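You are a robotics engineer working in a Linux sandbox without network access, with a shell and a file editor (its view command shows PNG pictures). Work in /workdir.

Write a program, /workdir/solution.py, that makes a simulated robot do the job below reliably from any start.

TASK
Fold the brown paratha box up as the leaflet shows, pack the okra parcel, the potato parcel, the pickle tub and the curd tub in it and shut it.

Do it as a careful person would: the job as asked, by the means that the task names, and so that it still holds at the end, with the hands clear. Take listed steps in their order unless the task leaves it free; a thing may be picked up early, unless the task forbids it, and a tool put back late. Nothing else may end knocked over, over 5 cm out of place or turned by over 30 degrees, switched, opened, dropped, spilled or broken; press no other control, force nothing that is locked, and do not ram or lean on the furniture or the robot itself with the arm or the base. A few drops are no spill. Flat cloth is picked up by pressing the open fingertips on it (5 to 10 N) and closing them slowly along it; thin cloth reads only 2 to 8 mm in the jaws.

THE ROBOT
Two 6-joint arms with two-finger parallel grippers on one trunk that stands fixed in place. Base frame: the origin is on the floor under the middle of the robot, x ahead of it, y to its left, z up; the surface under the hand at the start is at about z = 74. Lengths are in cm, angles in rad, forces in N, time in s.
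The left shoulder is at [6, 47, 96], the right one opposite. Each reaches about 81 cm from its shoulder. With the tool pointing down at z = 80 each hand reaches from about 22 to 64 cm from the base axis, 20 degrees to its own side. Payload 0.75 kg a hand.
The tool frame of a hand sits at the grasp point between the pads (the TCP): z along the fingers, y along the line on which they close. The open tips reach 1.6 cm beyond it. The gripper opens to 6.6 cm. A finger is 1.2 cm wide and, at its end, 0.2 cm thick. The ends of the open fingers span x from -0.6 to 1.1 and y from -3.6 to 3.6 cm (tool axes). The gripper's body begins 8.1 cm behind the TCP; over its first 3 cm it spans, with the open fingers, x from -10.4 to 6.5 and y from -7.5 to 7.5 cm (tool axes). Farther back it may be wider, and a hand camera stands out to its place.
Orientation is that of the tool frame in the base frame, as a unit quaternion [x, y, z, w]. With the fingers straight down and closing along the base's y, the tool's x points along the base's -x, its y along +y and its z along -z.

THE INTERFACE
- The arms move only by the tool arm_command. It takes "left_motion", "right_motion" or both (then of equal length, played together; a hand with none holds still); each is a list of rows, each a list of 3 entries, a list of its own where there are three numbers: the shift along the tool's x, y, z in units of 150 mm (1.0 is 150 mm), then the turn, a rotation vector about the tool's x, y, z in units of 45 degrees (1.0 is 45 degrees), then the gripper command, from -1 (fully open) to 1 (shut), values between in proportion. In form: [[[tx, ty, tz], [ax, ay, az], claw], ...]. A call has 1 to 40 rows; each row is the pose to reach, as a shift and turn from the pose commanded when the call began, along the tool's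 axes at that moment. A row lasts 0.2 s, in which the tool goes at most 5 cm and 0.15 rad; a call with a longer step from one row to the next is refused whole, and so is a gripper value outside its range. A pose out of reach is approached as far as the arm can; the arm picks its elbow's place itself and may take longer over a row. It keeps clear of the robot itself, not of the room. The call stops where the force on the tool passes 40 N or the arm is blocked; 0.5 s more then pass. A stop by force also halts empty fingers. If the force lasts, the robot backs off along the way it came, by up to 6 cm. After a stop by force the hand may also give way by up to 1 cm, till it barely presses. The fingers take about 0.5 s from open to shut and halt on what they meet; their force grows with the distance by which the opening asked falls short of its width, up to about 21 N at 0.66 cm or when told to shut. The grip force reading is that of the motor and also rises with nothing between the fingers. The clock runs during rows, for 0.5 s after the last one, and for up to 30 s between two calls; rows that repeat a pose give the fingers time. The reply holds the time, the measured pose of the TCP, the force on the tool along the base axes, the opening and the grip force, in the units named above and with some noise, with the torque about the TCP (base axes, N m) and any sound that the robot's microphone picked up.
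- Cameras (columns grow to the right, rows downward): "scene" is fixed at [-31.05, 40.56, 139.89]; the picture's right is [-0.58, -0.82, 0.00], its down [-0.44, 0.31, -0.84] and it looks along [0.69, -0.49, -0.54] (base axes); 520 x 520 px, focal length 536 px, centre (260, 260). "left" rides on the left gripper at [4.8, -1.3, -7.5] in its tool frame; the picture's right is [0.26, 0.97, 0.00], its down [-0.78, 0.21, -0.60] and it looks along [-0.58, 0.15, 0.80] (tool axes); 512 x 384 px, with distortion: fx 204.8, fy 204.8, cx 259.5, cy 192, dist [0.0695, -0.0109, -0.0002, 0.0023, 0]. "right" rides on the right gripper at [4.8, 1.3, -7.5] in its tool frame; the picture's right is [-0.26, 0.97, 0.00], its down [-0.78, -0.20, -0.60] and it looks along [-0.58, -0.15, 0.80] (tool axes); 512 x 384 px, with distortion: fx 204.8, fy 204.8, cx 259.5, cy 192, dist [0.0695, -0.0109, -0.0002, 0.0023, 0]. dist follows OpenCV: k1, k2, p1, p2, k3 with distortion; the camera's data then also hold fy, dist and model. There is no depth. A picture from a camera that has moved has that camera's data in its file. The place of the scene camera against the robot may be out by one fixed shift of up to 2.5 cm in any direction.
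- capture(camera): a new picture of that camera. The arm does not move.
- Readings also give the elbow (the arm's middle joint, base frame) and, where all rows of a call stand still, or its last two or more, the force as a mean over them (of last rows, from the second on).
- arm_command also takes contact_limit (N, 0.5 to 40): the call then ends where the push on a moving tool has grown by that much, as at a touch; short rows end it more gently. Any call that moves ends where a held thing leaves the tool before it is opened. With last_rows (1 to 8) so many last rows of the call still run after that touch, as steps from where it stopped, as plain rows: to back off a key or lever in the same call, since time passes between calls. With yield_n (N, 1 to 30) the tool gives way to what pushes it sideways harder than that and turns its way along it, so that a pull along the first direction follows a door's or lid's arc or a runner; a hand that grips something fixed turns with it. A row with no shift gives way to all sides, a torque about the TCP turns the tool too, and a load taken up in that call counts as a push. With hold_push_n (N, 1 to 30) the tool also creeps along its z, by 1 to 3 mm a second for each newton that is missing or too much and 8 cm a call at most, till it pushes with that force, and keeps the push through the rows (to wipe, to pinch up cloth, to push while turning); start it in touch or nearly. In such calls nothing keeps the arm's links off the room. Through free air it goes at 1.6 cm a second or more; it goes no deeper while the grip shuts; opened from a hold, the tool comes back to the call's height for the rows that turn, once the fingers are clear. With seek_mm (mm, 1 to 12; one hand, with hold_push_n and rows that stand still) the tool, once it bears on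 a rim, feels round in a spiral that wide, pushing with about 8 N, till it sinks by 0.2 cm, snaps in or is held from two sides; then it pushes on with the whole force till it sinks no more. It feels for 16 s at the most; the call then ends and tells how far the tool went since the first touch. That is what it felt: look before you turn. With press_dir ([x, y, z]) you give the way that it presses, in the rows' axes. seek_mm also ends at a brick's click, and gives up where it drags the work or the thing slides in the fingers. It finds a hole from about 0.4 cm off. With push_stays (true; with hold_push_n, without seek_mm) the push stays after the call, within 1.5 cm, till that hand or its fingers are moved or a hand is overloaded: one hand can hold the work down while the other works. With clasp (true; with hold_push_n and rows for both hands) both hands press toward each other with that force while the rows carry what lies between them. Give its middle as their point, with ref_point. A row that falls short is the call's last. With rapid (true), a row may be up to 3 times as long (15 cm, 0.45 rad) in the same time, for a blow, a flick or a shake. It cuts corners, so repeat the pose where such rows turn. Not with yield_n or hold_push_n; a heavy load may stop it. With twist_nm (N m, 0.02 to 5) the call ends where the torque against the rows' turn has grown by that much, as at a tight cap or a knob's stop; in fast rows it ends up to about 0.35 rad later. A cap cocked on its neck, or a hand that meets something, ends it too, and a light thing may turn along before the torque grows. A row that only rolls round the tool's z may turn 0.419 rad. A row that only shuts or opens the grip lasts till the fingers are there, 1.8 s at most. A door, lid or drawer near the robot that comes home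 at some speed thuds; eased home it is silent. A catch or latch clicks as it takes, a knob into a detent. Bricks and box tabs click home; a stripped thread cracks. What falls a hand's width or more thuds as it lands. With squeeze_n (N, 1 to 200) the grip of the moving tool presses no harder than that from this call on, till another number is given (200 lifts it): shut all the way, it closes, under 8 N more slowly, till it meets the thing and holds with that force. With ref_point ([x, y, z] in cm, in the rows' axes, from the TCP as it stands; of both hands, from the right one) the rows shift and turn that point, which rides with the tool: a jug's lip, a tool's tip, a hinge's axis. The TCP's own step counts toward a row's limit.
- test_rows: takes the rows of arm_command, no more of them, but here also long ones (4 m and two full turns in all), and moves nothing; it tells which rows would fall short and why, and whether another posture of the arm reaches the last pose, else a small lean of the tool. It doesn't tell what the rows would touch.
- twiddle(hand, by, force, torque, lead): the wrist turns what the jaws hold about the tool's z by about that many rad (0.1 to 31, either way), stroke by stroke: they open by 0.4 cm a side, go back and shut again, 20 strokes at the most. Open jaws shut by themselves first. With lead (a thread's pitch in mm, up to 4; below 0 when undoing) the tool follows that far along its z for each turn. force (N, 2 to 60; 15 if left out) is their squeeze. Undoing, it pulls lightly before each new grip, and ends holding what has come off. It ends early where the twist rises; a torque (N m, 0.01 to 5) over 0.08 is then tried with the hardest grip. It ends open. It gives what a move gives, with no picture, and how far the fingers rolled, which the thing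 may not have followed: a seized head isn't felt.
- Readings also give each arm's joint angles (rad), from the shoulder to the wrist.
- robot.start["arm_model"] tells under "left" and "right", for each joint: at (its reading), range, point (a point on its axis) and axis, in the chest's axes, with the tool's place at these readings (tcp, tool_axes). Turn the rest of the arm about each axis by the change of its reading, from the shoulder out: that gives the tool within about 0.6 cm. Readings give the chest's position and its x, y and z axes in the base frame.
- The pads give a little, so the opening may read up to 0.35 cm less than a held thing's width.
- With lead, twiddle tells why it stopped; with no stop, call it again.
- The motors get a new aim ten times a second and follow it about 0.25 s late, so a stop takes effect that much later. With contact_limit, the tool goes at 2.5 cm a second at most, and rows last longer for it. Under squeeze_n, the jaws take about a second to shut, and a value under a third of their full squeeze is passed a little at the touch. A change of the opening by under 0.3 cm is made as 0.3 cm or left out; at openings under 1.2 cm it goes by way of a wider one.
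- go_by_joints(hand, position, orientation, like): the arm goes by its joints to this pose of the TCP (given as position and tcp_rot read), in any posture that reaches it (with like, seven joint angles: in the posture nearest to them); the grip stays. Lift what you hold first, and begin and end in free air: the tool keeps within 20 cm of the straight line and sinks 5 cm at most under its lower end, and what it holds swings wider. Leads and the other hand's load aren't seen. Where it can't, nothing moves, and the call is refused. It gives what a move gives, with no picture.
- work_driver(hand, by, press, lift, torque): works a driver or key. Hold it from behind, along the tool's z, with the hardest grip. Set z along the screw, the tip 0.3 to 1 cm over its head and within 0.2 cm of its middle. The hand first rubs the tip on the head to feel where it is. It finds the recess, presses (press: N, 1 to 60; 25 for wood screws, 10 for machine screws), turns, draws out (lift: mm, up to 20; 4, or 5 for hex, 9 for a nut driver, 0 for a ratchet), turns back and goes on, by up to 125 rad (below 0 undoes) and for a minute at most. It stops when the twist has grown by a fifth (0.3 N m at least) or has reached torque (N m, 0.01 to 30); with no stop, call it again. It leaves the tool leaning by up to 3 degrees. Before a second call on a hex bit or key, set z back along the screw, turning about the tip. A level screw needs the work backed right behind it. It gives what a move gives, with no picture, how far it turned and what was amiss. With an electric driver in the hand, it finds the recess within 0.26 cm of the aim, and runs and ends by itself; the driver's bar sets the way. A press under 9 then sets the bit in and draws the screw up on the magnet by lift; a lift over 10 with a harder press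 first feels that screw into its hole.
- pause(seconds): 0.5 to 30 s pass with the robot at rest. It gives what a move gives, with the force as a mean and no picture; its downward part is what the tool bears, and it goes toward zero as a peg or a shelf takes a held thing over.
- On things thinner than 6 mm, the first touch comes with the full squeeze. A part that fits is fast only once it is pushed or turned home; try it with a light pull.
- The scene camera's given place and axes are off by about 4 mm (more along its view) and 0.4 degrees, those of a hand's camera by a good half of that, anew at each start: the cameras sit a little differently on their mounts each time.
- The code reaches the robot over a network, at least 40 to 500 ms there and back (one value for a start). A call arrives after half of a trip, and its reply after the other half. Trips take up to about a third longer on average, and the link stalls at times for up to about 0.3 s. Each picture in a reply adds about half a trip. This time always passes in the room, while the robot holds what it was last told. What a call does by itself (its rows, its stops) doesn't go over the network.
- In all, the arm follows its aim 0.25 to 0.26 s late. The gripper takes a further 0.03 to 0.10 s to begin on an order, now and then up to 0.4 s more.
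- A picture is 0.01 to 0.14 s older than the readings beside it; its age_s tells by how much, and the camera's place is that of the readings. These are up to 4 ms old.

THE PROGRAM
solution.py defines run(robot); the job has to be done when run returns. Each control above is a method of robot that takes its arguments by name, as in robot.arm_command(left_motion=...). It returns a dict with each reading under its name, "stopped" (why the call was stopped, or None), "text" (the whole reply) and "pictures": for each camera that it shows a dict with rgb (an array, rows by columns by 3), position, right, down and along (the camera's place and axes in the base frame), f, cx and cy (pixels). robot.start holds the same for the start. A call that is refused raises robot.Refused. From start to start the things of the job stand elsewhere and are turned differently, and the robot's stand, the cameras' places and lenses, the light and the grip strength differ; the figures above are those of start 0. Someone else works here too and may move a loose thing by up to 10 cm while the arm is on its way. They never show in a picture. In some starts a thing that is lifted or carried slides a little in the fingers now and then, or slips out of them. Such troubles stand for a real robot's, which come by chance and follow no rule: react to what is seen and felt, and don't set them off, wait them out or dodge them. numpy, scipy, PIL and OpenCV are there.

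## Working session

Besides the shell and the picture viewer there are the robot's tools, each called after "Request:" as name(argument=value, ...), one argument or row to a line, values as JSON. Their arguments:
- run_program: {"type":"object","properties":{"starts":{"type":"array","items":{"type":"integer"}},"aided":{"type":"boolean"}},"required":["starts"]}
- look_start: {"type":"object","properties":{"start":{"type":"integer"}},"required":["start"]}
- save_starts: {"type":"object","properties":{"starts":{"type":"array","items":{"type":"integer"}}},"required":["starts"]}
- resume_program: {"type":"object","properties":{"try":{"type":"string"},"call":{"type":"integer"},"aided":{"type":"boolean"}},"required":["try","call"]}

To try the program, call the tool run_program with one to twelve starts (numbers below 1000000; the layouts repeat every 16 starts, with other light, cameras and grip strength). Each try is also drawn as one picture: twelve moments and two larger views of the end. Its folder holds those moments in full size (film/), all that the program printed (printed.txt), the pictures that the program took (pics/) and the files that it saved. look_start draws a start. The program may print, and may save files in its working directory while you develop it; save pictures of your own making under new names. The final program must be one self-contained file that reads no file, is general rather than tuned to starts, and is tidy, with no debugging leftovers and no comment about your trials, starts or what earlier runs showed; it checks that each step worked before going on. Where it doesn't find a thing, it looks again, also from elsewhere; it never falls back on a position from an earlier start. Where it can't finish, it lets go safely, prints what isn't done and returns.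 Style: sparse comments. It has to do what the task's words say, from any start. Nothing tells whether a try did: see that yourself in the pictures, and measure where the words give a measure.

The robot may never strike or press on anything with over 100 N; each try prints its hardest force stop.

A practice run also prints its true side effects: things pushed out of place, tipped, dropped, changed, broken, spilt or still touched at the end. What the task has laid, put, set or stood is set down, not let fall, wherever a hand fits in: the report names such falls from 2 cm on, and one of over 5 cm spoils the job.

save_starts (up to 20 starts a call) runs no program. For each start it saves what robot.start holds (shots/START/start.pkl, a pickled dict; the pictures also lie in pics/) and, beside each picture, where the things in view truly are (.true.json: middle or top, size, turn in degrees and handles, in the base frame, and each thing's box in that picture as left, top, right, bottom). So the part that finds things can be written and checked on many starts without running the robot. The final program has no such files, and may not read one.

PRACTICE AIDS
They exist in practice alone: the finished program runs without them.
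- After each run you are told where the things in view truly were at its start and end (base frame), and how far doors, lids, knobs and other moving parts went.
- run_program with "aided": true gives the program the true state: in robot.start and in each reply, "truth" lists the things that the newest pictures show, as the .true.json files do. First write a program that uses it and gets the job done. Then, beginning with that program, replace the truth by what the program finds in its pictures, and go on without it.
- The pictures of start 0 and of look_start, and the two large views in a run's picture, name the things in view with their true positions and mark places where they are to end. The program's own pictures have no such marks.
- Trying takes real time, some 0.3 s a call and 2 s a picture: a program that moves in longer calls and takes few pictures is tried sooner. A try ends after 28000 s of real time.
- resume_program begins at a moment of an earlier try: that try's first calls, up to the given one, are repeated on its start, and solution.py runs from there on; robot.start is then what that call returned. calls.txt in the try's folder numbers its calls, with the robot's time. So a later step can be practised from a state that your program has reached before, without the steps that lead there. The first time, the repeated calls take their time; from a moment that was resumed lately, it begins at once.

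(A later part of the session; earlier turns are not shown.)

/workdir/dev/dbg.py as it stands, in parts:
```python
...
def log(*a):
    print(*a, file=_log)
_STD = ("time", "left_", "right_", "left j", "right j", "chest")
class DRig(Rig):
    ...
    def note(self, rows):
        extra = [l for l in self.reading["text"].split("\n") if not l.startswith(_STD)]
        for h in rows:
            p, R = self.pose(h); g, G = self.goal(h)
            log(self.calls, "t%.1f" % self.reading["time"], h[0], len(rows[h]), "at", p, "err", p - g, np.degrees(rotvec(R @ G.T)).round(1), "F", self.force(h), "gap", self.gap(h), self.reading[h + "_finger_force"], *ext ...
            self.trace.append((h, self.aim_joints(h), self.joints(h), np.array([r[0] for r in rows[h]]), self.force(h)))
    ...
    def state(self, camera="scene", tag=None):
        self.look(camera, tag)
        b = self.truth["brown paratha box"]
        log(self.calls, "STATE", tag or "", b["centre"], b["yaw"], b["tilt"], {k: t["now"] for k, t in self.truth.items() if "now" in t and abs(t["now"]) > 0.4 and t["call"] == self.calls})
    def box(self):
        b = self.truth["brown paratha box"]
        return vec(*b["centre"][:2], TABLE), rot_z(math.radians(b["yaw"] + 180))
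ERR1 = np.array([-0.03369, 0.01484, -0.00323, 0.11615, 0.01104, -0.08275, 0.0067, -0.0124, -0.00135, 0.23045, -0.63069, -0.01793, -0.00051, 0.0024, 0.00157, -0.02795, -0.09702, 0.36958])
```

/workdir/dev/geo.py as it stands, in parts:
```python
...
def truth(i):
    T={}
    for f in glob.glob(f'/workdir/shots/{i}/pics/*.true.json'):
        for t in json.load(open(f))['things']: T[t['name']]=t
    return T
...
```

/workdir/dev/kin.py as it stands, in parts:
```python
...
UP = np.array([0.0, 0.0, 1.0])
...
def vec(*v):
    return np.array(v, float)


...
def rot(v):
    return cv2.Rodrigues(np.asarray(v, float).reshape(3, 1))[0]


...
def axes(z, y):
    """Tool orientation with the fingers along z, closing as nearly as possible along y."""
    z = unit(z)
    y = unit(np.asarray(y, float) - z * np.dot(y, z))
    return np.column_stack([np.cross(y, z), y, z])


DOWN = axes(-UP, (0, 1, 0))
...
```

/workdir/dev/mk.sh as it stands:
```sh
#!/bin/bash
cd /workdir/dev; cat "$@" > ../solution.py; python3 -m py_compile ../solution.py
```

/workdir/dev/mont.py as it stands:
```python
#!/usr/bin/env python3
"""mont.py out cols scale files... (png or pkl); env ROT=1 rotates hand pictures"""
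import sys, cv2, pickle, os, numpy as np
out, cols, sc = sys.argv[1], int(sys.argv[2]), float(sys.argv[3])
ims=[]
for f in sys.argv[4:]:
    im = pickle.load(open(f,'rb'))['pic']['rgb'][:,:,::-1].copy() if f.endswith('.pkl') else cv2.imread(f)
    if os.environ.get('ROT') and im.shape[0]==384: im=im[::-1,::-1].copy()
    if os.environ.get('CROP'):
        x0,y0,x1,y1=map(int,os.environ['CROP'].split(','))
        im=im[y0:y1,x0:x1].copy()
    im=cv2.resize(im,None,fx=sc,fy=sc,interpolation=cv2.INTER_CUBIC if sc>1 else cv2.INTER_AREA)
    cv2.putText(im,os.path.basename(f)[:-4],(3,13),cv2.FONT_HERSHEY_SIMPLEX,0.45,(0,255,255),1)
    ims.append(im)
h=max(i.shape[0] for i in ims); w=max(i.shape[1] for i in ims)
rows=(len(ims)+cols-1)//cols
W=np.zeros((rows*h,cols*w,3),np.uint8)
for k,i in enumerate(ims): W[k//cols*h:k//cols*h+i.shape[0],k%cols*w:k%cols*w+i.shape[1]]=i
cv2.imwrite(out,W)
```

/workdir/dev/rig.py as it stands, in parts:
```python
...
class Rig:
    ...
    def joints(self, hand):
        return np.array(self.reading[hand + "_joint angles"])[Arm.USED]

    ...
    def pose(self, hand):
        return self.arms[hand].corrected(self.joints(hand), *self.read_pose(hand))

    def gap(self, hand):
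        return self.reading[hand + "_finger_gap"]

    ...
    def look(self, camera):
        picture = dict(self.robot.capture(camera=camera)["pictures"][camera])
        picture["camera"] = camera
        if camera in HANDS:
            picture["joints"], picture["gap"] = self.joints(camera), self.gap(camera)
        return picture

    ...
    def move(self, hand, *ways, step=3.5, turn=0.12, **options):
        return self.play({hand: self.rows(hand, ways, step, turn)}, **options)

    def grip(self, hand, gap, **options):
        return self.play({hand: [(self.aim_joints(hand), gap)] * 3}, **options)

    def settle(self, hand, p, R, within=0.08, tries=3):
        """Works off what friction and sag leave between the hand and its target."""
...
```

```bash
cd /workdir; grep -v "^[0-9]* t[0-9.]* r 1 at.*7[5-9]\.[0-9]*\] err.*XXX" runs/005_start1/log.txt | awk '/tip z/{printf "%s\n",$0;next} {printf "%s%s",(p?"\n":""),$0; p=1} ' | sed -e 's/  */ /g' | paste -sd'\n' | grep -E "tip z|---" | sed -e 's/^[0-9]* t[0-9.]* r 1 at //' | cut -c1-170
```

```text
--- 0 0 0
4 t6.0 r 2 at [ 32.37 -28.13 76.53] err [ 0.08 -0.02 0.33] [-0. -0. 0.1] F [-2.6 -2.1 1.8] gap 0.0 23.8 tip z 0.93
[ 32.35 -28.13 76.21] err [ 0.06 -0.02 0.31] [-0.1 0.1 0.1] F [-1.7 -1.6 2.1] gap 0.0 23.5 tip z 0.61
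[ 32.36 -28.13 75.88] err [ 0.07 -0.02 0.28] [-0.2 0.2 -0.1] F [-2.4 -1.6 1.2] gap 0.0 23.6 tip z 0.28
[ 32.36 -28.11 75.73] err [ 0.07 -0. 0.43] [-0.1 0.1 -0.1] F [-3.9 -4.5 11.9] gap 0.0 24.0 tip z 0.13
[ 32.37 -28.11 75.71] err [ 0.08 -0. 0.71] [-0.1 0. -0.1] F [-8.2 -6.9 22.4] gap 0.0 23.5 tip z 0.11
[ 32.38 -28.11 75.71] err [0.09 0. 1.01] [-0.2 0. -0.1] F [-10.7 -8. 32.3] gap 0.0 23.6 tip z 0.11
--- 0 0 25
15 t16.9 r 2 at [ 32.44 -28.04 76.38] err [0.15 0.08 0.33] [ 0.3 -0.3 -0.1] F [-2.4 -2. 1.5] gap 0.0 23.7 tip z 0.93
[ 32.46 -28.04 76.07] err [0.17 0.07 0.32] [ 0.3 -0.2 -0.3] F [-2.1 -1.6 2.7] gap 0.0 24.2 tip z 0.62
[ 32.45 -28.02 75.75] err [0.16 0.09 0.3 ] [ 0.2 -0.2 -0.3] F [-0.6 -0.3 1.8] gap 0.0 24.1 tip z 0.30
[ 32.48 -27.96 75.61] err [0.19 0.15 0.46] [ 0.3 -0.5 -0.2] F [-3. -4. 8.7] gap 0.0 24.0 tip z 0.16
[ 32.52 -27.95 75.58] err [0.23 0.16 0.73] [ 0.5 -0.7 -0.1] F [-7.9 -7.9 21.8] gap 0.0 24.1 tip z 0.13
[ 32.59 -27.86 75.59] err [0.29 0.25 1.04] [ 1. -0.7 -0.1] F [-10.8 -9.7 28.9] gap 0.0 23.3 tip z 0.14
--- 0 0 45
24 t25.9 r 2 at [ 32.46 -27.9 76.1 ] err [0.17 0.21 0.37] [ 0.4 -0.2 -0.3] F [-1.9 -0.1 2.1] gap 0.0 23.8 tip z 0.97
[ 32.41 -27.92 75.84] err [0.11 0.19 0.41] [ 0.2 -0. -0.1] F [-1.3 -1.1 2.9] gap 0.0 23.6 tip z 0.71
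[ 32.46 -27.88 75.56] err [0.16 0.23 0.43] [ 0.1 -0. -0.1] F [-1.4 -1.7 2.2] gap 0.0 23.6 tip z 0.43
[ 32.45 -27.89 75.32] err [0.16 0.22 0.49] [ 0.1 -0.2 -0.2] F [-2. -1.9 5.8] gap 0.0 23.0 tip z 0.19
[ 32.53 -27.83 75.28] err [0.24 0.28 0.75] [ 0.7 -0.4 -0.2] F [-4.3 -4.9 16.6] gap 0.0 23.6 tip z 0.16
[ 32.54 -27.81 75.23] err [0.25 0.3 0.99] [ 1. -0.6 -0.2] F [-7.7 -8.2 24.5] gap 0.0 24.2 tip z 0.10
--- 0 1 25
35 t37.6 r 2 at [ 32.27 -28.02 76.4 ] err [-0.02 0.09 0.24] [-0. 0.1 -0. ] F [-2.8 -2. 2.5] gap 0.0 23.2 tip z 0.84
[ 32.34 -27.99 76.09] err [0.05 0.12 0.24] [-0.1 0.1 -0.1] F [-2.7 -0.9 2.2] gap 0.0 23.2 tip z 0.54
[ 32.33 -28. 75.78] err [0.03 0.11 0.23] [-0.1 0.2 -0.1] F [-2. -1.6 1.6] gap 0.0 23.6 tip z 0.23
[ 32.33 -27.99 75.68] err [0.04 0.12 0.43] [-0. -0.1 -0.1] F [-3.1 -1.8 7.2] gap 0.0 23.6 tip z 0.12
[ 32.35 -28. 75.65] err [0.06 0.11 0.7 ] [ 0. 0.1 -0.2] F [-5.6 -3.9 17.7] gap 0.0 23.6 tip z 0.10
[ 32.35 -28. 75.63] err [0.06 0.11 0.98] [ 0.1 0.1 -0.3] F [-6.5 -6. 24.4] gap 0.0 23.6 tip z 0.08
--- 0 1 -25
46 t49.5 r 3 at [ 32.37 -28.06 76.57] err [0.07 0.05 0.14] [-0.1 -0.1 0.3] F [-1.7 -1.7 2.2] gap 0.0 24.2 tip z 0.74
[ 32.39 -28.1 76.33] err [0.1 0.01 0.2 ] [-0.1 -0.3 0.2] F [-1.4 -1.6 1.8] gap 0.0 23.6 tip z 0.50
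[ 32.41 -28.11 76.06] err [0.12 0. 0.23] [-0.1 -0.2 0.2] F [-2.9 -0.5 2.9] gap 0.0 23.6 tip z 0.23
[ 32.5 -28.05 75.93] err [0.21 0.06 0.4 ] [ 0. -0.6 0. ] F [-5.9 -4.8 11.4] gap 0.0 23.6 tip z 0.10
[ 32.58 -28.02 75.92] err [0.29 0.09 0.69] [ 0.1 -0.9 -0.1] F [-9.6 -8.2 21.5] gap 0.0 23.2 tip z 0.09
[ 32.69 -27.93 75.91] err [0.4 0.18 0.98] [ 0.3 -1.2 -0. ] F [-12.9 -10.8 27.2] gap 0.0 23.6 tip z 0.07
--- 6.6 0 0
57 t60.7 r 3 at [ 32.34 -28.19 76.32] err [ 0.05 -0.08 0.12] [-0.1 0.2 -0.4] F [-2.8 -1.6 2.1] gap 6.5 0.0 tip z 0.72
[ 32.38 -28.19 76.08] err [ 0.09 -0.08 0.18] [-0.1 0.2 -0.3] F [-1.3 -1.9 1.5] gap 6.5 0.1 tip z 0.47
[ 32.37 -28.13 75.84] err [ 0.08 -0.02 0.24] [-0.2 0.2 -0.6] F [-2.1 -2.4 3.3] gap 6.5 0.1 tip z 0.23
[ 32.38 -28.11 75.73] err [ 0.09 -0. 0.43] [-0.1 0.1 -0.3] F [-5.7 -3.9 12. ] gap 6.46 0.0 tip z 0.12
[ 32.4 -28.11 75.72] err [0.1 0.01 0.72] [-0.1 0. -0.1] F [-9.6 -8.3 24.9] gap 6.46 0.1 tip z 0.11
[ 32.42 -28.1 75.71] err [0.13 0.01 1.01] [-0.1 0.1 -0.2] F [-11.7 -10.1 36.9] gap 6.46 0.1 tip z 0.11
--- 6.6 0 20
68 t71.5 r 3 at [ 32.3 -28.05 77.36] err [0.01 0.06 0.13] [-0.1 0.2 0.1] F [-2.7 -1.6 2.1] gap 6.5 0.0 tip z 0.73
[ 32.29 -28.06 77.06] err [-0. 0.05 0.13] [-0.1 0.2 0.1] F [-0.6 -1.1 2.2] gap 6.5 0.0 tip z 0.44
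[ 32.36 -28.04 76.82] err [0.07 0.07 0.19] [-0.2 0.1 0.1] F [-2.6 -2.5 3.9] gap 6.5 0.3 tip z 0.19
[ 32.47 -27.98 76.8 ] err [0.18 0.13 0.47] [ 0.4 0.3 -0.8] F [-5.4 -5.1 13.9] gap 6.5 0.4 tip z 0.15
[ 32.53 -27.98 76.79] err [0.24 0.13 0.76] [ 0.7 0.4 -1.2] F [-8.8 -8.8 27.7] gap 6.5 0.0 tip z 0.13
[ 32.58 -27.98 76.81] err [0.29 0.13 1.08] [ 0.8 0.5 -1.8] F [0.1 0.6 4.1] gap 6.43 0.1 stops so far: 1, the hardest at 40 N stopped in row 1 (right hand): the force on t
--- 6.6 0 40
79 t82.9 r 3 at [ 32.31 -28.08 78.16] err [0.01 0.03 0.21] [ 0.2 -0.3 0.2] F [-1. -0.7 1.6] gap 6.5 0.1 stops so far: 1, the hardest at 40 N tip z 0.80
[ 32.27 -28.09 77.87] err [-0.02 0.02 0.23] [ 0.1 -0.3 0.2] F [-1.7 -0.4 2.3] gap 6.5 0.1 stops so far: 1, the hardest at 40 N tip z 0.52
[ 32.29 -28.1 77.59] err [-0. 0.01 0.25] [ 0.1 -0.2 0. ] F [-2.8 -1.6 5. ] gap 6.5 0.2 stops so far: 1, the hardest at 40 N tip z 0.24
[ 32.37 -28.09 77.53] err [0.07 0.02 0.48] [ 0.3 -0.1 -0.5] F [-7. -7.5 22.2] gap 6.4 0.1 stops so far: 1, the hardest at 40 N tip z 0.17
[ 32.46 -28.1 77.49] err [0.17 0.01 0.74] [ 0.8 0.1 -1.2] F [-9.3 -9.3 28.2] gap 6.34 0.1 stops so far: 1, the hardest at 40 N tip z 0.12
[ 32.5 -28.1 77.48] err [0.21 0.01 1.03] [ 1.2 0.1 -1.1] F [-11.2 -13. 37. ] gap 6.3 0.1 stops so far: 1, the hardest at 40 N tip z 0.10
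```

```bash
cd /workdir/dev; python3 - <<'EOF'
s=open('dbg.py').read()
s=s.replace('''self.reading[h + "_finger_force"], *extra)''','''self.reading[h + "_finger_force"], *extra, self.brief())''')
s=s.replace('''_STD = ("time",''','''_STD = ("stops so far", "time",''')
s=s.replace('''    def box(self):''','''    def brief(self):
        b = self.truth.get("brown paratha box")
        if not b: return ""
        short = lambda k: "".join(w[0] for w in k.split())
        return "| %s %s %s " % (b["centre"], b["yaw"], b["tilt"]) + " ".join("%s=%.0f" % (short(k), t["now"]) for k, t in sorted(self.truth.items()) if "now" in t and abs(t["now"]) > 0.9 and t["call"] == self.calls)
    def box(self):''')
open('dbg.py','w').write(s)
EOF
cat > e4.py <<'EOF'
def tipped(point, R, y):
    return point - R @ vec(0.4, y, 1.55)
def run(robot):
    r = DRig(robot); h = "right"
    r.arms[h].error = ERR1
    c, B = r.box()
    r.move("left", ((25, 30, 105), DOWN))
    n = B[:, 0]; t = B[:, 1]
    H = c + 9.6 * n
    def R(a):  # a>0: hand leans inward, outer tip lifts
        return rot(np.cross(n, UP) * math.radians(a)) @ axes(-UP, n)
    def inner(d, z, a, gap):
        return tipped(H - d * n + UP * z, R(a), -gap / 2), R(a), gap
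    r.move(h, inner(1.0, 8, -3, 6.6))
    r.move(h, inner(1.0, 1.2, -3, 6.6))
    r.settle(h, *inner(1.0, 1.2, -3, 6.6)[:2])
    r.look(h)
    r.move(h, inner(1.0, -0.1, -3, 6.6), step=0.4)
    r.move(h, inner(1.0, -0.2, -1.5, 6.1), step=0.4)
    r.look(h)
    for d, a, g in [(0.8, 1, 5.8), (0.5, 5, 5.5), (0.5, 10, 5.5), (0.5, 20, 5.5), (0.3, 30, 5.2)]:
        r.move(h, inner(d, -0.25, a, g), turn=0.04)
        r.state(h)
    r.move(h, inner(0.3, -0.25, 30, 6.6), turn=0.04)
    r.state(h)
    r.move(h, inner(0.3, 4, 30, 6.6))
    r.state(h)
    robot.pause(seconds=5)
    r.state(h)
EOF
./mk.sh kin.py rig.py dbg.py e4.py
cat > lg.sh <<'EOF'
#!/bin/bash
d=$(ls -d /workdir/runs/*/ | tail -${2:-1} | head -1); echo $d
sed -e 's/  */ /g' -e 's/\[ /[/g' -e 's/ \]/]/g' $d/log.txt | grep -E "${1:-.}" | cut -c1-${W:-220}
EOF
chmod +x lg.sh
```

```text
(no output)
```

Request:
run_program(
  starts=[1],
  aided=true,
)

```text
start 1: the program ran to its end; ended at 29 s after 26 calls; force stops 0; side effects: none; picture: runs/006_start1/film.png
truly, at the start (base frame, cm): brown paratha box middle [32.5, -30.1, 74.1], turned -174.0 degrees; okra parcel middle [46.1, 9.1, 75.6], turned 133.0 degrees; brown paratha box inside top [32.5, -30.2, 74.2], turned -174.0 degrees; potato parcel middle [41.4, 14.1, 75.6], turned 135.0 degrees; pickle tub middle [37.4, 0.5, 75.8], turned 134.0 degrees; curd tub middle [32.4, 5.7, 75.8], turned 134.0 degrees; brown paratha box left side middle [44.7, -28.9, 74.1], turned to 0.0 degrees (shut 90.0, open 0.0); brown paratha box front wall middle [31.2, -17.6, 74.1], turned to -0.0 degrees (shut 90.0, open 0.0); brown paratha box left front ear middle [43.3, -16.3, 74.1], turned to -0.0 degrees (shut 90.0, open 0.0); brown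 paratha box wall top middle [30.9, -14.8, 74.1], turned to -0.0 degrees (shut 90.0, open 0.0); brown paratha box inner wall middle [30.6, -12.0, 74.1], turned to -0.0 degrees (shut 90.0, open 0.0); brown paratha box back wall middle [33.8, -42.6, 74.1], turned to -0.0 degrees (shut 90.0, open 0.0); brown paratha box right side middle [20.4, -31.4, 74.1], turned to 0.0 degrees (shut 90.0, open 0.0); brown paratha box left back ear middle [45.9, -41.3, 74.1], turned to 0.0 degrees (shut 90.0, open 0.0); order tray middle [40.3, 8.3, 74.6], turned 134.0 degrees; leaflet middle [65.2, -33.4, 87.3], turned -88.0 degrees
truly, at the end (base frame, cm): brown paratha box middle [32.8, -30.0, 74.1], turned -174.0 degrees; okra parcel middle [46.1, 9.1, 75.6], turned 133.0 degrees; brown paratha box inside top [32.8, -30.1, 74.2], turned -174.0 degrees; potato parcel middle [41.4, 14.1, 75.6], turned 135.0 degrees; pickle tub middle [37.4, 0.5, 75.8], turned 134.0 degrees; curd tub middle [32.4, 5.7, 75.8], turned 134.0 degrees; brown paratha box left side middle [44.9, -28.8, 74.1], turned to 0.2 degrees (shut 90.0, open 0.0); brown paratha box left back ear middle [46.2, -41.2, 74.1], turned to 0.1 degrees (shut 90.0, open 0.0); brown paratha box left front ear middle [43.6, -16.2, 74.1], turned to -0.0 degrees (shut 90.0, open 0.0); brown paratha box back wall middle [34.1, -42.5, 74.1], turned to 0.0 degrees (shut 90.0, open 0.0); brown paratha box front wall middle [31.5, -17.5, 74.1], turned to 0.1 degrees (shut 90.0, open 0.0); brown paratha box wall top middle [31.2, -14.7, 74.1], turned to -0.0 degrees (shut 90.0, open 0.0); leaflet middle [65.2, -33.4, 87.3], turned -88.0 degrees; brown paratha box inner wall middle [31.0, -11.9, 74.1], turned to -0.0 degrees (shut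 90.0, open 0.0); brown paratha box left lid wing middle [46.6, -53.9, 74.1], turned to 0.1 degrees (shut 90.0, open 0.0); brown paratha box right back ear middle [22.0, -43.7, 74.1], turned to 0.0 degrees (shut 90.0, open 0.0)
truly, parts that move: brown paratha box left side turns from 90 (shut) to 0 (open) degrees: 0 at the start, 0 to 0.2 on the way, 0.2 at the end; brown paratha box front wall turns from 90 (shut) to 0 (open) degrees: -0 at the start, -0 to 0.1 on the way, 0.1 at the end; brown paratha box left front ear turns from 90 (shut) to 0 (open) degrees: -0 at the start, -0 to -0 on the way, -0 at the end; brown paratha box wall top turns from 90 (shut) to 0 (open) degrees: -0 at the start, -0 to -0 on the way, -0 at the end; brown paratha box inner wall turns from 90 (shut) to 0 (open) degrees: -0 at the start, -0 to -0 on the way, -0 at the end; brown paratha box back wall turns from 90 (shut) to 0 (open) degrees: -0 at the start, -0 to 0.1 on the way, 0 at the end; brown paratha box right side turns from 90 (shut) to 0 (open) degrees: 0 at the start, 0 to 0 on the way, -0 at the end; brown paratha box left back ear turns from 90 (shut) to 0 (open) degrees: 0 at the start, 0 to 0.1 on the way, 0.1 at the end
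```

```bash
cd /workdir; dev/lg.sh; d=$(ls -d runs/*/ | tail -1); ROT=1 dev/mont.py v/m.png 3 0.9 $(ls $d/p*.pkl | head -9)
```

```text
/workdir/runs/006_start1/
1 t2.0 l 7 at [25.09 29.77 105.12] err [0.09 -0.23 0.12] [-0.4 -0.2 0.] F [2.7 -2.9 0.7] gap 6.59 0.1 | [32.5, -30.1, 74.1] -174.0 0 
2 t5.3 r 13 at [44.17 -29.18 83.55] err [-0.28 0.07 0.18] [0.2 0.2 0.3] F [-4. -1.8 0.3] gap 6.59 0.1 | [32.5, -30.1, 74.1] -174.0 0 
3 t6.4 r 2 at [44.68 -29.03 77.17] err [0.23 0.22 0.59] [0.3 -0.5 -0.1] F [0.5 -0.6 1.] gap 6.59 0.2 | [32.5, -30.1, 74.1] -174.0 0 
4 t7.2 r 1 at [44.43 -29.15 76.47] err [0.25 0.28 0.46] [0.4 -0.7 -0.2] F [-0.4 0.5 1.9] gap 6.59 0.0 | [32.5, -30.1, 74.1] -174.0 0 
5 t8.1 r 1 at [44.23 -29.25 76.37] err [0.07 0.25 0.28] [0.3 -0.3 -0.1] F [-3.1 -0.9 0.4] gap 6.59 0.0 | [32.5, -30.1, 74.1] -174.0 0 
6 t9.0 r 1 at [44.23 -29.28 76.36] err [-0.11 0.19 0.01] [0.2 0.1 0.1] F [-0.2 -0.3 -0.2] gap 6.59 0.1 | [32.5, -30.1, 74.1] -174.0 0 
8 t10.5 r 3 at [44.53 -29.15 75.7] err [0.07 0.1 0.43] [0.2 -0.3 0.2] F [-1.7 -1.9 4.7] gap 6.59 0.1 | [32.5, -30.1, 74.1] -174.0 0 
9 t11.9 r 1 at [44.65 -29.11 75.64] err [0.49 0.17 0.37] [0.4 0.1 -0.1] F [3.7 1.4 7.7] gap 5.98 0.6 | [32.5, -30.1, 74.1] -174.0 0 
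11 t13.3 r 2 at [44.47 -29.13 75.76] err [0.32 0.15 0.41] [0.4 0.1 -0.1] F [0.5 -0.6 11.5] gap 5.73 1.7 | [32.6, -30.1, 74.1] -174.0 0 
12 STATE [32.6, -30.1, 74.1] -174.0 0 {}
13 t14.6 r 2 at [44.29 -29.14 75.93] err [0.11 0.13 0.39] [0.4 0.1 0.1] F [-3.8 -0.6 13.8] gap 5.5 2.5 | [32.6, -30.1, 74.1] -174.0 0 
14 STATE [32.6, -30.1, 74.1] -174.0 0 {}
15 t16.1 r 3 at [44.15 -29.15 76.18] err [0.13 0.14 0.43] [0.1 0.3 0.2] F [-4.3 -1.3 14.] gap 5.5 2.0 | [32.6, -30.1, 74.1] -174.0 0 
16 STATE [32.6, -30.1, 74.1] -174.0 0 {}
17 t18.1 r 5 at [43.88 -29.12 76.6] err [0.25 0.22 0.45] [0.3 0. -0.1] F [-5.1 -1.7 12.5] gap 5.44 0.5 | [32.8, -30.0, 74.1] -174.0 0 
18 STATE [32.8, -30.0, 74.1] -174.0 0 {}
19 t20.0 r 5 at [43.76 -29.07 76.73] err [0.5 0.3 0.34] [-0.2 4. 0.1] F [-1.2 -0.7 5.4] gap 5.12 0.0 right hand out of reach, approached as far as the arm can: row 5 (row 5: joint 6 at its end (1 is at the shoulder); sho
20 STATE [33.1, -29.9, 74.1] -174.0 0 {}
21 t21.2 r 1 at [44.07 -29.03 77.11] err [0.21 0.28 0.37] [-0.2 4.1 0.6] F [-2.3 -1.6 2.5] gap 6.5 0.1 | [32.8, -30.0, 74.1] -174.0 0 
22 STATE [32.8, -30.0, 74.1] -174.0 0 {}
23 t22.6 r 2 at [44. -29.17 80.22] err [0.14 0.14 -0.77] [-0.7 5. 0.6] F [0.1 -0.2 -3.7] gap 6.5 0.1 | [32.8, -30.0, 74.1] -174.0 0 
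24 STATE [32.8, -30.0, 74.1] -174.0 0 {}
25 STATE [32.8, -30.0, 74.1] -174.0 0 {}
```

View /workdir/v/m.png

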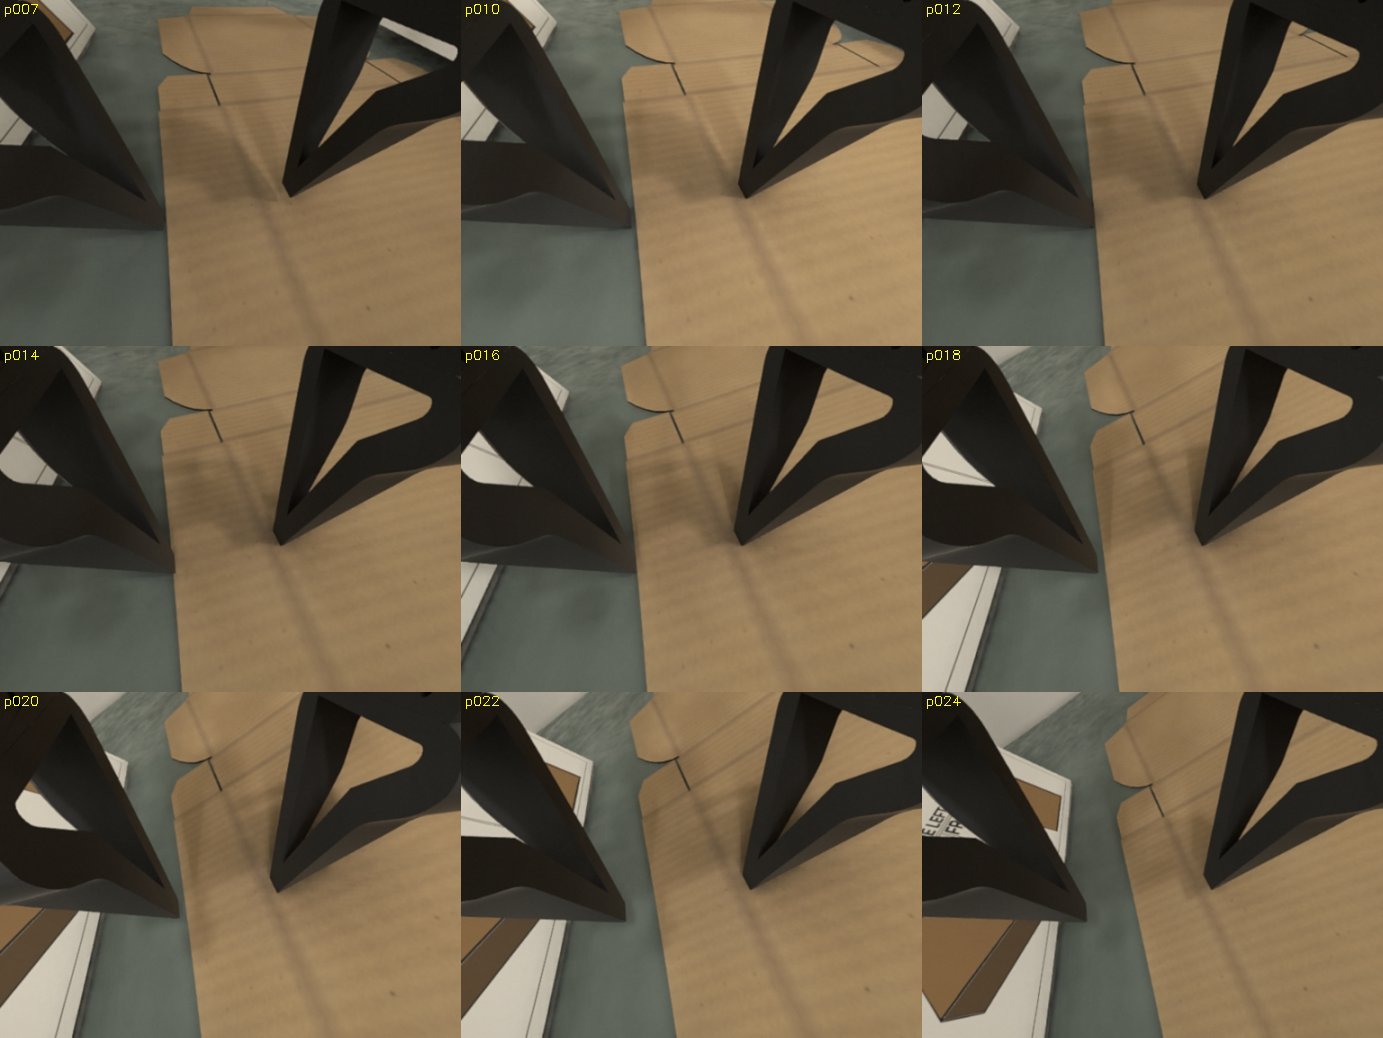

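```bash
cd /workdir/dev; cat > e4.py <<'EOF'
def tipped(point, R, y):
    return point - R @ vec(0.4, y, 1.55)
def run(robot):
    r = DRig(robot); h = "right"
    r.arms[h].error = ERR1
    c, B = r.box()
    r.move("left", ((25, 30, 105), DOWN))
    n = B[:, 0]; t = B[:, 1]
    H = c + 9.6 * n
    def R(a):  # a>0: hand leans inward, outer tip lifts
        return rot(np.cross(n, UP) * math.radians(a)) @ axes(-UP, -n)
    def inner(d, z, a, gap):
        return tipped(H - d * n + UP * z, R(a), gap / 2), R(a), gap
    def outer(d, z, a, gap):
        return tipped(H + d * n + UP * z, R(a), -gap / 2), R(a), gap
    def tips():
        p, S = r.pose(h); g = r.gap(h)
        log("     tips", [B.T @ (p + S @ vec(x, s * g / 2, 1.55) - H) for s in (1, -1) for x in (-.1, .9)], r.joints(h))
    r.move(h, outer(6.2, 8, -5, 6.3))
    r.move(h, outer(6.2, 0.8, -5, 6.3))
    r.move(h, outer(6.2, -0.3, -5, 6.3), step=0.4); tips()
    r.move(h, outer(4.6, -0.3, -5, 6.3), step=0.4); tips()
    r.move(h, outer(4.6, -0.35, -1.0, 6.3), step=0.4); tips()
    r.look(h)
    c, B = r.box(); H = c + 9.6 * n
    r.grip(h, 0, squeeze_n=4); tips()
    for a in (2, 5, 10, 20, 30):
        p, S, g = inner(1.0, -0.3, a, r.gap(h))
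        r.move(h, (p, S), turn=0.04); tips()
        r.state(h)
    r.grip(h, 6.6)
    r.state(h)
    r.move(h, inner(0.3, 4, 30, 6.6))
    r.state(h)
    robot.pause(seconds=5)
    r.state(h)
EOF
./mk.sh kin.py rig.py dbg.py e4.py
```

```text
(no output)
```

Request:
run_program(
  starts=[1],
  aided=true,
)

```text
start 1: the program ran to its end; ended at 36 s after 24 calls; force stops 0; side effects: none; picture: runs/007_start1/film.png
truly, at the start (base frame, cm): brown paratha box middle [32.5, -30.1, 74.1], turned -174.0 degrees; okra parcel middle [46.1, 9.1, 75.6], turned 133.0 degrees; brown paratha box inside top [32.5, -30.2, 74.2], turned -174.0 degrees; potato parcel middle [41.4, 14.1, 75.6], turned 135.0 degrees; pickle tub middle [37.4, 0.5, 75.8], turned 134.0 degrees; curd tub middle [32.4, 5.7, 75.8], turned 134.0 degrees; brown paratha box left side middle [44.7, -28.9, 74.1], turned to 0.0 degrees (shut 90.0, open 0.0); brown paratha box front wall middle [31.2, -17.6, 74.1], turned to -0.0 degrees (shut 90.0, open 0.0); brown paratha box left front ear middle [43.3, -16.3, 74.1], turned to -0.0 degrees (shut 90.0, open 0.0); brown paratha box wall top middle [30.9, -14.8, 74.1], turned to -0.0 degrees (shut 90.0, open 0.0); brown paratha box inner wall middle [30.6, -12.0, 74.1], turned to -0.0 degrees (shut 90.0, open 0.0); brown paratha box back wall middle [33.8, -42.6, 74.1], turned to -0.0 degrees (shut 90.0, open 0.0); brown paratha box right side middle [20.4, -31.4, 74.1], turned to 0.0 degrees (shut 90.0, open 0.0); brown paratha box left back ear middle [45.9, -41.3, 74.1], turned to 0.0 degrees (shut 90.0, open 0.0); order tray middle [40.3, 8.3, 74.6], turned 134.0 degrees; leaflet middle [65.2, -33.4, 87.3], turned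 -88.0 degrees
truly, at the end (base frame, cm): brown paratha box middle [31.2, -30.5, 74.1], turned -173.0 degrees; okra parcel middle [46.1, 9.1, 75.6], turned 133.0 degrees; brown paratha box inside top [31.2, -30.6, 74.2], turned -173.0 degrees; potato parcel middle [41.4, 14.1, 75.6], turned 135.0 degrees; pickle tub middle [37.4, 0.5, 75.8], turned 134.0 degrees; curd tub middle [32.4, 5.7, 75.8], turned 134.0 degrees; brown paratha box left side middle [43.3, -29.0, 74.1], turned to 0.7 degrees (shut 90.0, open 0.0); brown paratha box left front ear middle [41.7, -16.5, 74.2], turned to 0.4 degrees (shut 90.0, open 0.0); brown paratha box left back ear middle [44.8, -41.4, 74.2], turned to 0.5 degrees (shut 90.0, open 0.0); brown paratha box front wall middle [29.6, -18.0, 74.1], turned to 0.1 degrees (shut 90.0, open 0.0); brown paratha box back wall middle [32.7, -43.0, 74.1], turned to 0.1 degrees (shut 90.0, open 0.0); brown paratha box wall top middle [29.3, -15.2, 74.1], turned to -0.1 degrees (shut 90.0, open 0.0); brown paratha box inner wall middle [28.9, -12.4, 74.1], turned to -0.0 degrees (shut 90.0, open 0.0); leaflet middle [65.2, -33.4, 87.3], turned -88.0 degrees; brown paratha box left lid wing middle [45.5, -54.1, 74.1], turned to 0.4 degrees (shut 90.0, open 0.0); brown paratha box lid middle [34.2, -55.1, 74.1], turned to -0.1 degrees (shut 90.0, open 0.0)
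truly, parts that move: brown paratha box left side turns from 90 (shut) to 0 (open) degrees: 0 at the start, 0 to 0.7 on the way, 0.7 at the end; brown paratha box front wall turns from 90 (shut) to 0 (open) degrees: -0 at the start, -0 to 0.4 on the way, 0.1 at the end; brown paratha box left front ear turns from 90 (shut) to 0 (open) degrees: -0 at the start, -0 to 0.4 on the way, 0.4 at the end; brown paratha box wall top turns from 90 (shut) to 0 (open) degrees: -0 at the start, -0.1 to -0 on the way, -0.1 at the end; brown paratha box inner wall turns from 90 (shut) to 0 (open) degrees: -0 at the start, -0 to -0 on the way, -0 at the end; brown paratha box back wall turns from 90 (shut) to 0 (open) degrees: -0 at the start, -0 to 0.2 on the way, 0.1 at the end; brown paratha box right side turns from 90 (shut) to 0 (open) degrees: 0 at the start, 0 to 0 on the way, -0 at the end; brown paratha box left back ear turns from 90 (shut) to 0 (open) degrees: 0 at the start, 0 to 0.5 on the way, 0.5 at the end
```

```bash
cd /workdir; dev/lg.sh | sed 's/array//g'
```

```text
/workdir/runs/007_start1/
1 t2.0 l 7 at [25.09 29.77 105.12] err [0.09 -0.23 0.12] [-0.4 -0.2 0.] F [2.7 -2.9 0.7] gap 6.59 0.1 | [32.5, -30.1, 74.1] -174.0 0 
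2 t5.5 r 14 at [44.93 -28.25 84.1] err [-0.25 0.11 0.28] [0.2 0.2 -0.1] F [-4.2 -1.9 0.2] gap 6.3 0.1 | [32.5, -30.1, 74.1] -174.0 0 
3 t6.8 r 3 at [45.41 -28.14 77.13] err [0.22 0.23 0.52] [0.1 -0.3 -0.] F [-0.2 -0.9 1.1] gap 6.3 0.2 | [32.5, -30.1, 74.1] -174.0 0 
4 t8.0 r 3 at [45.38 -28.18 75.93] err [0.19 0.18 0.41] [-0.1 -0.1 -0.] F [-2. -0.3 1.9] gap 6.3 0.0 | [32.5, -30.1, 74.1] -174.0 0 
 tips [([0.14, 0.66, 0.66]), ([0.13, -0.34, 0.66]), ([6.41, 0.66, 0.12]), ([6.41, -0.34, 0.12])] [0.48 0.66 1.65 -0.08 0.9 -1.17]
5 t9.5 r 4 at [44.41 -28.45 75.79] err [0.82 0.08 0.27] [0.4 -0.8 0.4] F [7.7 3.4 1.8] gap 6.37 2.0 | [32.5, -30.1, 74.1] -174.0 0 
 tips [([-0.87, 0.48, 0.48]), ([-0.87, -0.52, 0.47]), ([5.48, 0.52, 0.02]), ([5.49, -0.48, 0.01])] [0.49 0.63 1.72 -0.08 0.85 -1.17]
6 t10.5 r 1 at [44.22 -28.46 75.69] err [0.75 0.09 0.44] [0.7 -0.5 -0.2] F [6. 2.6 6.2] gap 6.27 0.1 | [32.5, -30.1, 74.1] -174.0 0 
 tips [([-0.92, 0.53, 0.17]), ([-0.92, -0.47, 0.16]), ([5.35, 0.51, 0.12]), ([5.35, -0.49, 0.11])] [0.5 0.6 1.78 -0.1 0.76 -1.14]
8 t16.8 r 3 at [44.13 -28.46 75.7] err [0.66 0.08 0.44] [0.4 -0.6 -0.3] F [3.1 0.7 4.9] gap 6.11 5.4 | [32.5, -30.1, 74.1] -174.0 0 
 tips [([-0.93, 0.54, 0.17]), ([-0.93, -0.46, 0.16]), ([5.18, 0.5 , 0.13]), ([5.18, -0.5 , 0.12])] [0.5 0.6 1.78 -0.1 0.76 -1.13]
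9 t18.4 r 2 at [44.06 -28.46 75.78] err [0.07 0.03 0.42] [-0. 0.5 -0.] F [-4.7 -1.6 13.7] gap 5.79 3.2 | [32.6, -30.1, 74.1] -174.0 0 
 tips [([-0.78, 0.53, 0.15]), ([-0.78, -0.47, 0.15]), ([5. , 0.52, 0.31]), ([5. , -0.48, 0.31])] [0.51 0.58 1.81 -0.13 0.71 -1.11]
10 STATE [32.6, -30.1, 74.1] -174.0 0 {}
11 t20.4 r 2 at [43.99 -28.34 75.94] err [0.24 0.18 0.44] [0.3 -0.1 -0.1] F [0.4 0.2 1.9] gap 4.8 2.9 | [33.1, -29.9, 74.1] -174.0 0 
 tips [([-0.24, 0.66, 0.18]), ([-0.25, -0.34, 0.18]), ([4.54, 0.65, 0.61]), ([4.54, -0.35, 0.6])] [0.52 0.55 1.87 -0.16 0.63 -1.07]
12 STATE [33.1, -29.9, 74.1] -174.0 0 {}
13 t22.3 r 3 at [43.33 -28.32 75.94] err [0.23 0.26 0.29] [0. -0. -0.1] F [-1. 0.7 4.8] gap 2.18 1.0 | [33.7, -29.7, 74.1] -175.0 0 
 tips [([0.55, 0.74, 0.22]), ([0.55, -0.26, 0.22]), ([2.7 , 0.73, 0.6]), ([2.7 , -0.27, 0.6])] [0.55 0.52 1.96 -0.26 0.5 -0.96]
14 STATE [33.7, -29.7, 74.1] -175.0 0 {}
15 t24.2 r 5 at [42.06 -28.69 75.66] err [0.55 0.06 0.13] [0.1 -0.4 -0.7] F [5.9 2.3 0.1] gap 0.0 21.6 | [33.6, -29.8, 74.1] -175.0 0 
 tips [([0.59, 0.5 , 0.21]), ([0.58, -0.5 , 0.21]), ([0.59, 0.5 , 0.21]), ([0.58, -0.5 , 0.21])] [0.6 0.46 2.14 -0.74 0.26 -0.44]
16 STATE [33.6, -29.8, 74.1] -175.0 0 {}
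17 t26.1 r 5 at [40.88 -28.8 75.54] err [0.64 0.09 0.5] [0.4 -0.5 -0.5] F [1.7 -1.3 1.5] gap 0.0 21.5 | [33.0, -30.0, 74.1] -174.0 0 
 tips [([-0.34, 0.52, 0.21]), ([-0.35, -0.48, 0.2]), ([-0.34, 0.52, 0.21]), ([-0.35, -0.48, 0.2])] [0.66 0.45 2.29 -1.96 0.25 0.83]
18 STATE [33.0, -30.0, 74.1] -174.0 0 {}
19 t28.1 r 3 at [42.35 -28.59 77.21] err [2.11 0.3 2.17] [0.8 -3.7 -0.5] F [7.2 -0.3 19.6] gap 6.18 0.2 | [32.1, -30.0, 74.1] -174.0 0 
20 STATE [32.1, -30.0, 74.1] -174.0 0 {'left side': 0.7, 'left back ear': 0.5}
21 t29.4 r 2 at [41.58 -28.8 78.07] err [-2.2 -0.29 -2.92] [-1.8 4.4 1.5] F [1.2 0.1 -3.] gap 6.5 0.1 | [31.2, -30.5, 74.1] -173.0 0 
22 STATE [31.2, -30.5, 74.1] -173.0 0 {'left side': 0.7, 'left back ear': 0.5}
23 STATE [31.2, -30.5, 74.1] -173.0 0 {'left side': 0.7, 'left back ear': 0.5}
```

```bash
cd /workdir/dev; python3 - <<'EOF'
import pickle,numpy as np
np.set_printoptions(precision=1,suppress=True,linewidth=200)
T=pickle.load(open('../runs/005_start1/trace.pk','rb'))
prev=None
for k,(h,aim,q,rows,F) in enumerate(T[1:34]):
    if prev is not None:
        print(k,'dcmd',(aim-prev[0])*1000,'dq',(q-prev[1])*1000,'err',(q-aim)*1000,'F',F)
    prev=aim,q
EOF
```

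```text
1 dcmd [  0.9  10.3  13.9   0.7 -17.3  -5.6] dq [  0.  10.  18.  -2. -24.  -5.] err [ -1.7 -10.6  -9.8  -3.3  10.6   6.3] F [0.4 0.2 1.5]
2 dcmd [ -0.8   8.  -13.5  -0.6  -1.3   5.5] dq [ 0.  9. -4.  2. -2. -2.] err [-0.9 -9.5 -0.3 -0.8  9.9 -1.3] F [-2.6 -2.1  1.8]
3 dcmd [ 0.   9.2  0.   0.1 -9.2 -0.1] dq [ 0. 10. -3.  0. -5.  0.] err [-0.9 -8.7 -3.3 -0.8 14.1 -1.2] F [-1.7 -1.6  2.1]
4 dcmd [ 0.   9.3 -0.1  0.1 -9.2 -0.1] dq [ 0. 11.  0.  0. -9.  3.] err [-1.  -7.  -3.2 -0.9 14.3  1.8] F [-2.4 -1.6  1.2]
5 dcmd [ 0.   9.3 -0.2  0.1 -9.1 -0.1] dq [ 0.  5. -2.  0. -5.  0.] err [ -1.  -11.3  -5.   -1.   18.4   1.9] F [-3.9 -4.5 11.9]
6 dcmd [ 0.   9.4 -0.3  0.1 -9.  -0.1] dq [ 0.  0.  0. -2.  0.  2.] err [ -1.  -20.6  -4.7  -3.   27.4   3.9] F [-8.2 -6.9 22.4]
7 dcmd [ 0.   9.4 -0.4  0.1 -9.  -0.1] dq [ 0.  0.  0. -2.  0.  2.] err [ -1.  -30.1  -4.3  -5.1  36.4   6. ] F [-10.7  -8.   32.3]
8 dcmd [  -0.3 -146.8   -6.8   -0.9  153.5    0.7] dq [   2. -105.    0.    2.  115.   -2.] err [ 1.3 11.7  2.5 -2.2 -2.1  3.3] F [ 0.   0.1 -3.9]
9 dcmd [ -240.9    72.1   168.9  1044.7  -202.1 -1200.2] dq [ -236.    46.   157.  1028.  -192. -1180.] err [  6.2 -14.4  -9.5 -18.9   8.   23.5] F [-0.4 -1.   1.5]
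10 dcmd [ -6.2  14.4   9.5  18.9  -8.  -20. ] dq [ -7.  16.  10.  40. -12. -42.] err [  5.4 -12.8  -8.9   2.3   4.    1.5] F [0.7 0.8 1.7]
11 dcmd [  0.8  -1.6  -0.5 -20.    4.   18.5] dq [  0.   1.   0. -26.   0.  28.] err [  4.5 -10.3  -8.4  -3.7   0.   10.9] F [-0.3 -0.5  0.9]
12 dcmd [ 0.8 -2.6 -0.5  4.9  4.  -9.5] dq [ 0.  0.  0. -2.  1. -5.] err [  3.7  -7.7  -7.8 -10.6  -2.9  15.4] F [-0.4  0.1 -0.1]
13 dcmd [  4.5  11.4  -9.6  32.5  -9.9 -29.6] dq [  0.   9.  -3.  37.  -3. -37.] err [ -0.8 -10.1  -1.3  -6.2   3.9   8. ] F [-2.4 -2.   1.5]
14 dcmd [ -0.   10.9  -0.8  18.5  -4.7 -20.6] dq [  0.  11.   0.  21.  -5. -19.] err [ -0.8 -10.   -0.5  -3.7   3.6   9.6] F [-2.1 -1.6  2.7]
15 dcmd [ -0.   11.   -0.9  18.8  -4.4 -20.9] dq [  2.  12.   0.  22.  -7. -23.] err [ 1.2 -9.   0.4 -0.5  1.   7.5] F [-0.6 -0.3  1.8]
16 dcmd [ -0.   11.   -1.   19.   -4.2 -21.1] dq [  0.   5.   0.  18.  -4. -22.] err [  1.2 -15.    1.4  -1.5   1.3   6.5] F [-3.  -4.   8.7]
17 dcmd [ -0.   11.   -1.1  19.2  -4.  -21.3] dq [  0.   2.  -2.  10.   0. -11.] err [  1.3 -24.    0.6 -10.8   5.3  16.8] F [-7.9 -7.9 21.8]
18 dcmd [ -0.   11.1  -1.2  19.4  -3.8 -21.4] dq [ -3.   3.   0.  19.   5. -22.] err [ -1.7 -32.1   1.8 -11.2  14.1  16.3] F [-10.8  -9.7  28.9]
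19 dcmd [   0.2 -175.1    5.6 -284.3   87.2  319.3] dq [   0. -131.   -2. -256.   68.  289.] err [ -2.   12.1  -5.8  17.1  -5.1 -14. ] F [ 2.9  1.5 -2.3]
20 dcmd [-198.8  238.8   43.9  630.8  241.9 -839.7] dq [-187.  213.   49.  604.  245. -811.] err [  9.9 -13.7  -0.7  -9.8  -2.   14.7] F [-1.8 -0.7  2.4]
21 dcmd [ -9.9  13.7   0.7   9.8   2.  -14.7] dq [-11.  18.  -1.  15.   5. -21.] err [ 8.7 -9.4 -2.4 -4.5  1.   8.4] F [-1.1 -0.3  1.7]
22 dcmd [  9.8  10.1  -5.4  10.1  -2.6 -12.8] dq [  6.   8.  -4.  18.   0. -11.] err [  5.  -11.5  -0.9   3.4   3.7  10.3] F [-1.9 -0.1  2.1]
23 dcmd [ -0.   11.9  -2.5   9.8  -0.2 -13.5] dq [ 0. 11. -3.  0. -2. -5.] err [  5.  -12.4  -1.4  -6.4   1.8  18.8] F [-1.3 -1.1  2.9]
24 dcmd [ -0.   11.9  -2.7   9.6  -0.1 -13.4] dq [  1.  10.  -2.  10.  -2. -12.] err [  6.  -14.3  -0.7  -6.   -0.1  20.2] F [-1.4 -1.7  2.2]
25 dcmd [ -0.   11.9  -2.8   9.5   0.  -13.2] dq [  0.   9.  -4.   9.   0. -12.] err [  6.1 -17.2  -2.   -6.5  -0.1  21.4] F [-2.  -1.9  5.8]
26 dcmd [ -0.   11.9  -2.9   9.4   0.1 -13. ] dq [ -3.   7.   0.  11.   9. -16.] err [  3.1 -22.1   0.9  -4.9   8.8  18.5] F [-4.3 -4.9 16.6]
27 dcmd [ -0.   11.9  -3.    9.3   0.2 -12.9] dq [ -2.   5.   0.  10.   5. -16.] err [  1.2 -28.9   3.9  -4.2  13.7  15.3] F [-7.7 -8.2 24.5]
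28 dcmd [   0.7 -193.4   34.4 -164.8    9.4  229.2] dq [   2. -146.   16. -152.   -5.  210.] err [  2.4  18.5 -14.5   8.6  -0.7  -3.9] F [ 3.2  1.4 -5.1]
29 dcmd [  311.3   174.7  -512.8 -1189.    301.2  1448.2] dq [  307.   150.  -501. -1195.   313.  1455.] err [-1.9 -6.2 -2.7  2.6 11.   2.9] F [-3.4 -1.2  1.1]
30 dcmd [  1.9   6.2   2.7  -2.6 -11.   -2.9] dq [  2.   7.  -2.   0. -14.  -1.] err [-1.7 -5.4 -7.4  5.2  8.1  4.8] F [-1.2 -1.3  1.7]
31 dcmd [-0.1 -0.8  4.7 -2.6  3.  -1.9] dq [ 0.  2.  0.  0.  0. -2.] err [ -1.6  -2.6 -12.1   7.8   5.1   4.7] F [-1.5 -0.5  1. ]
32 dcmd [-0.1 -2.8  4.7 -2.6  3.   0.1] dq [ 0.  1.  6. -7.  0.  0.] err [ -1.5   1.2 -10.8   3.4   2.2   4.6] F [-0.8 -0.3  1.4]
```

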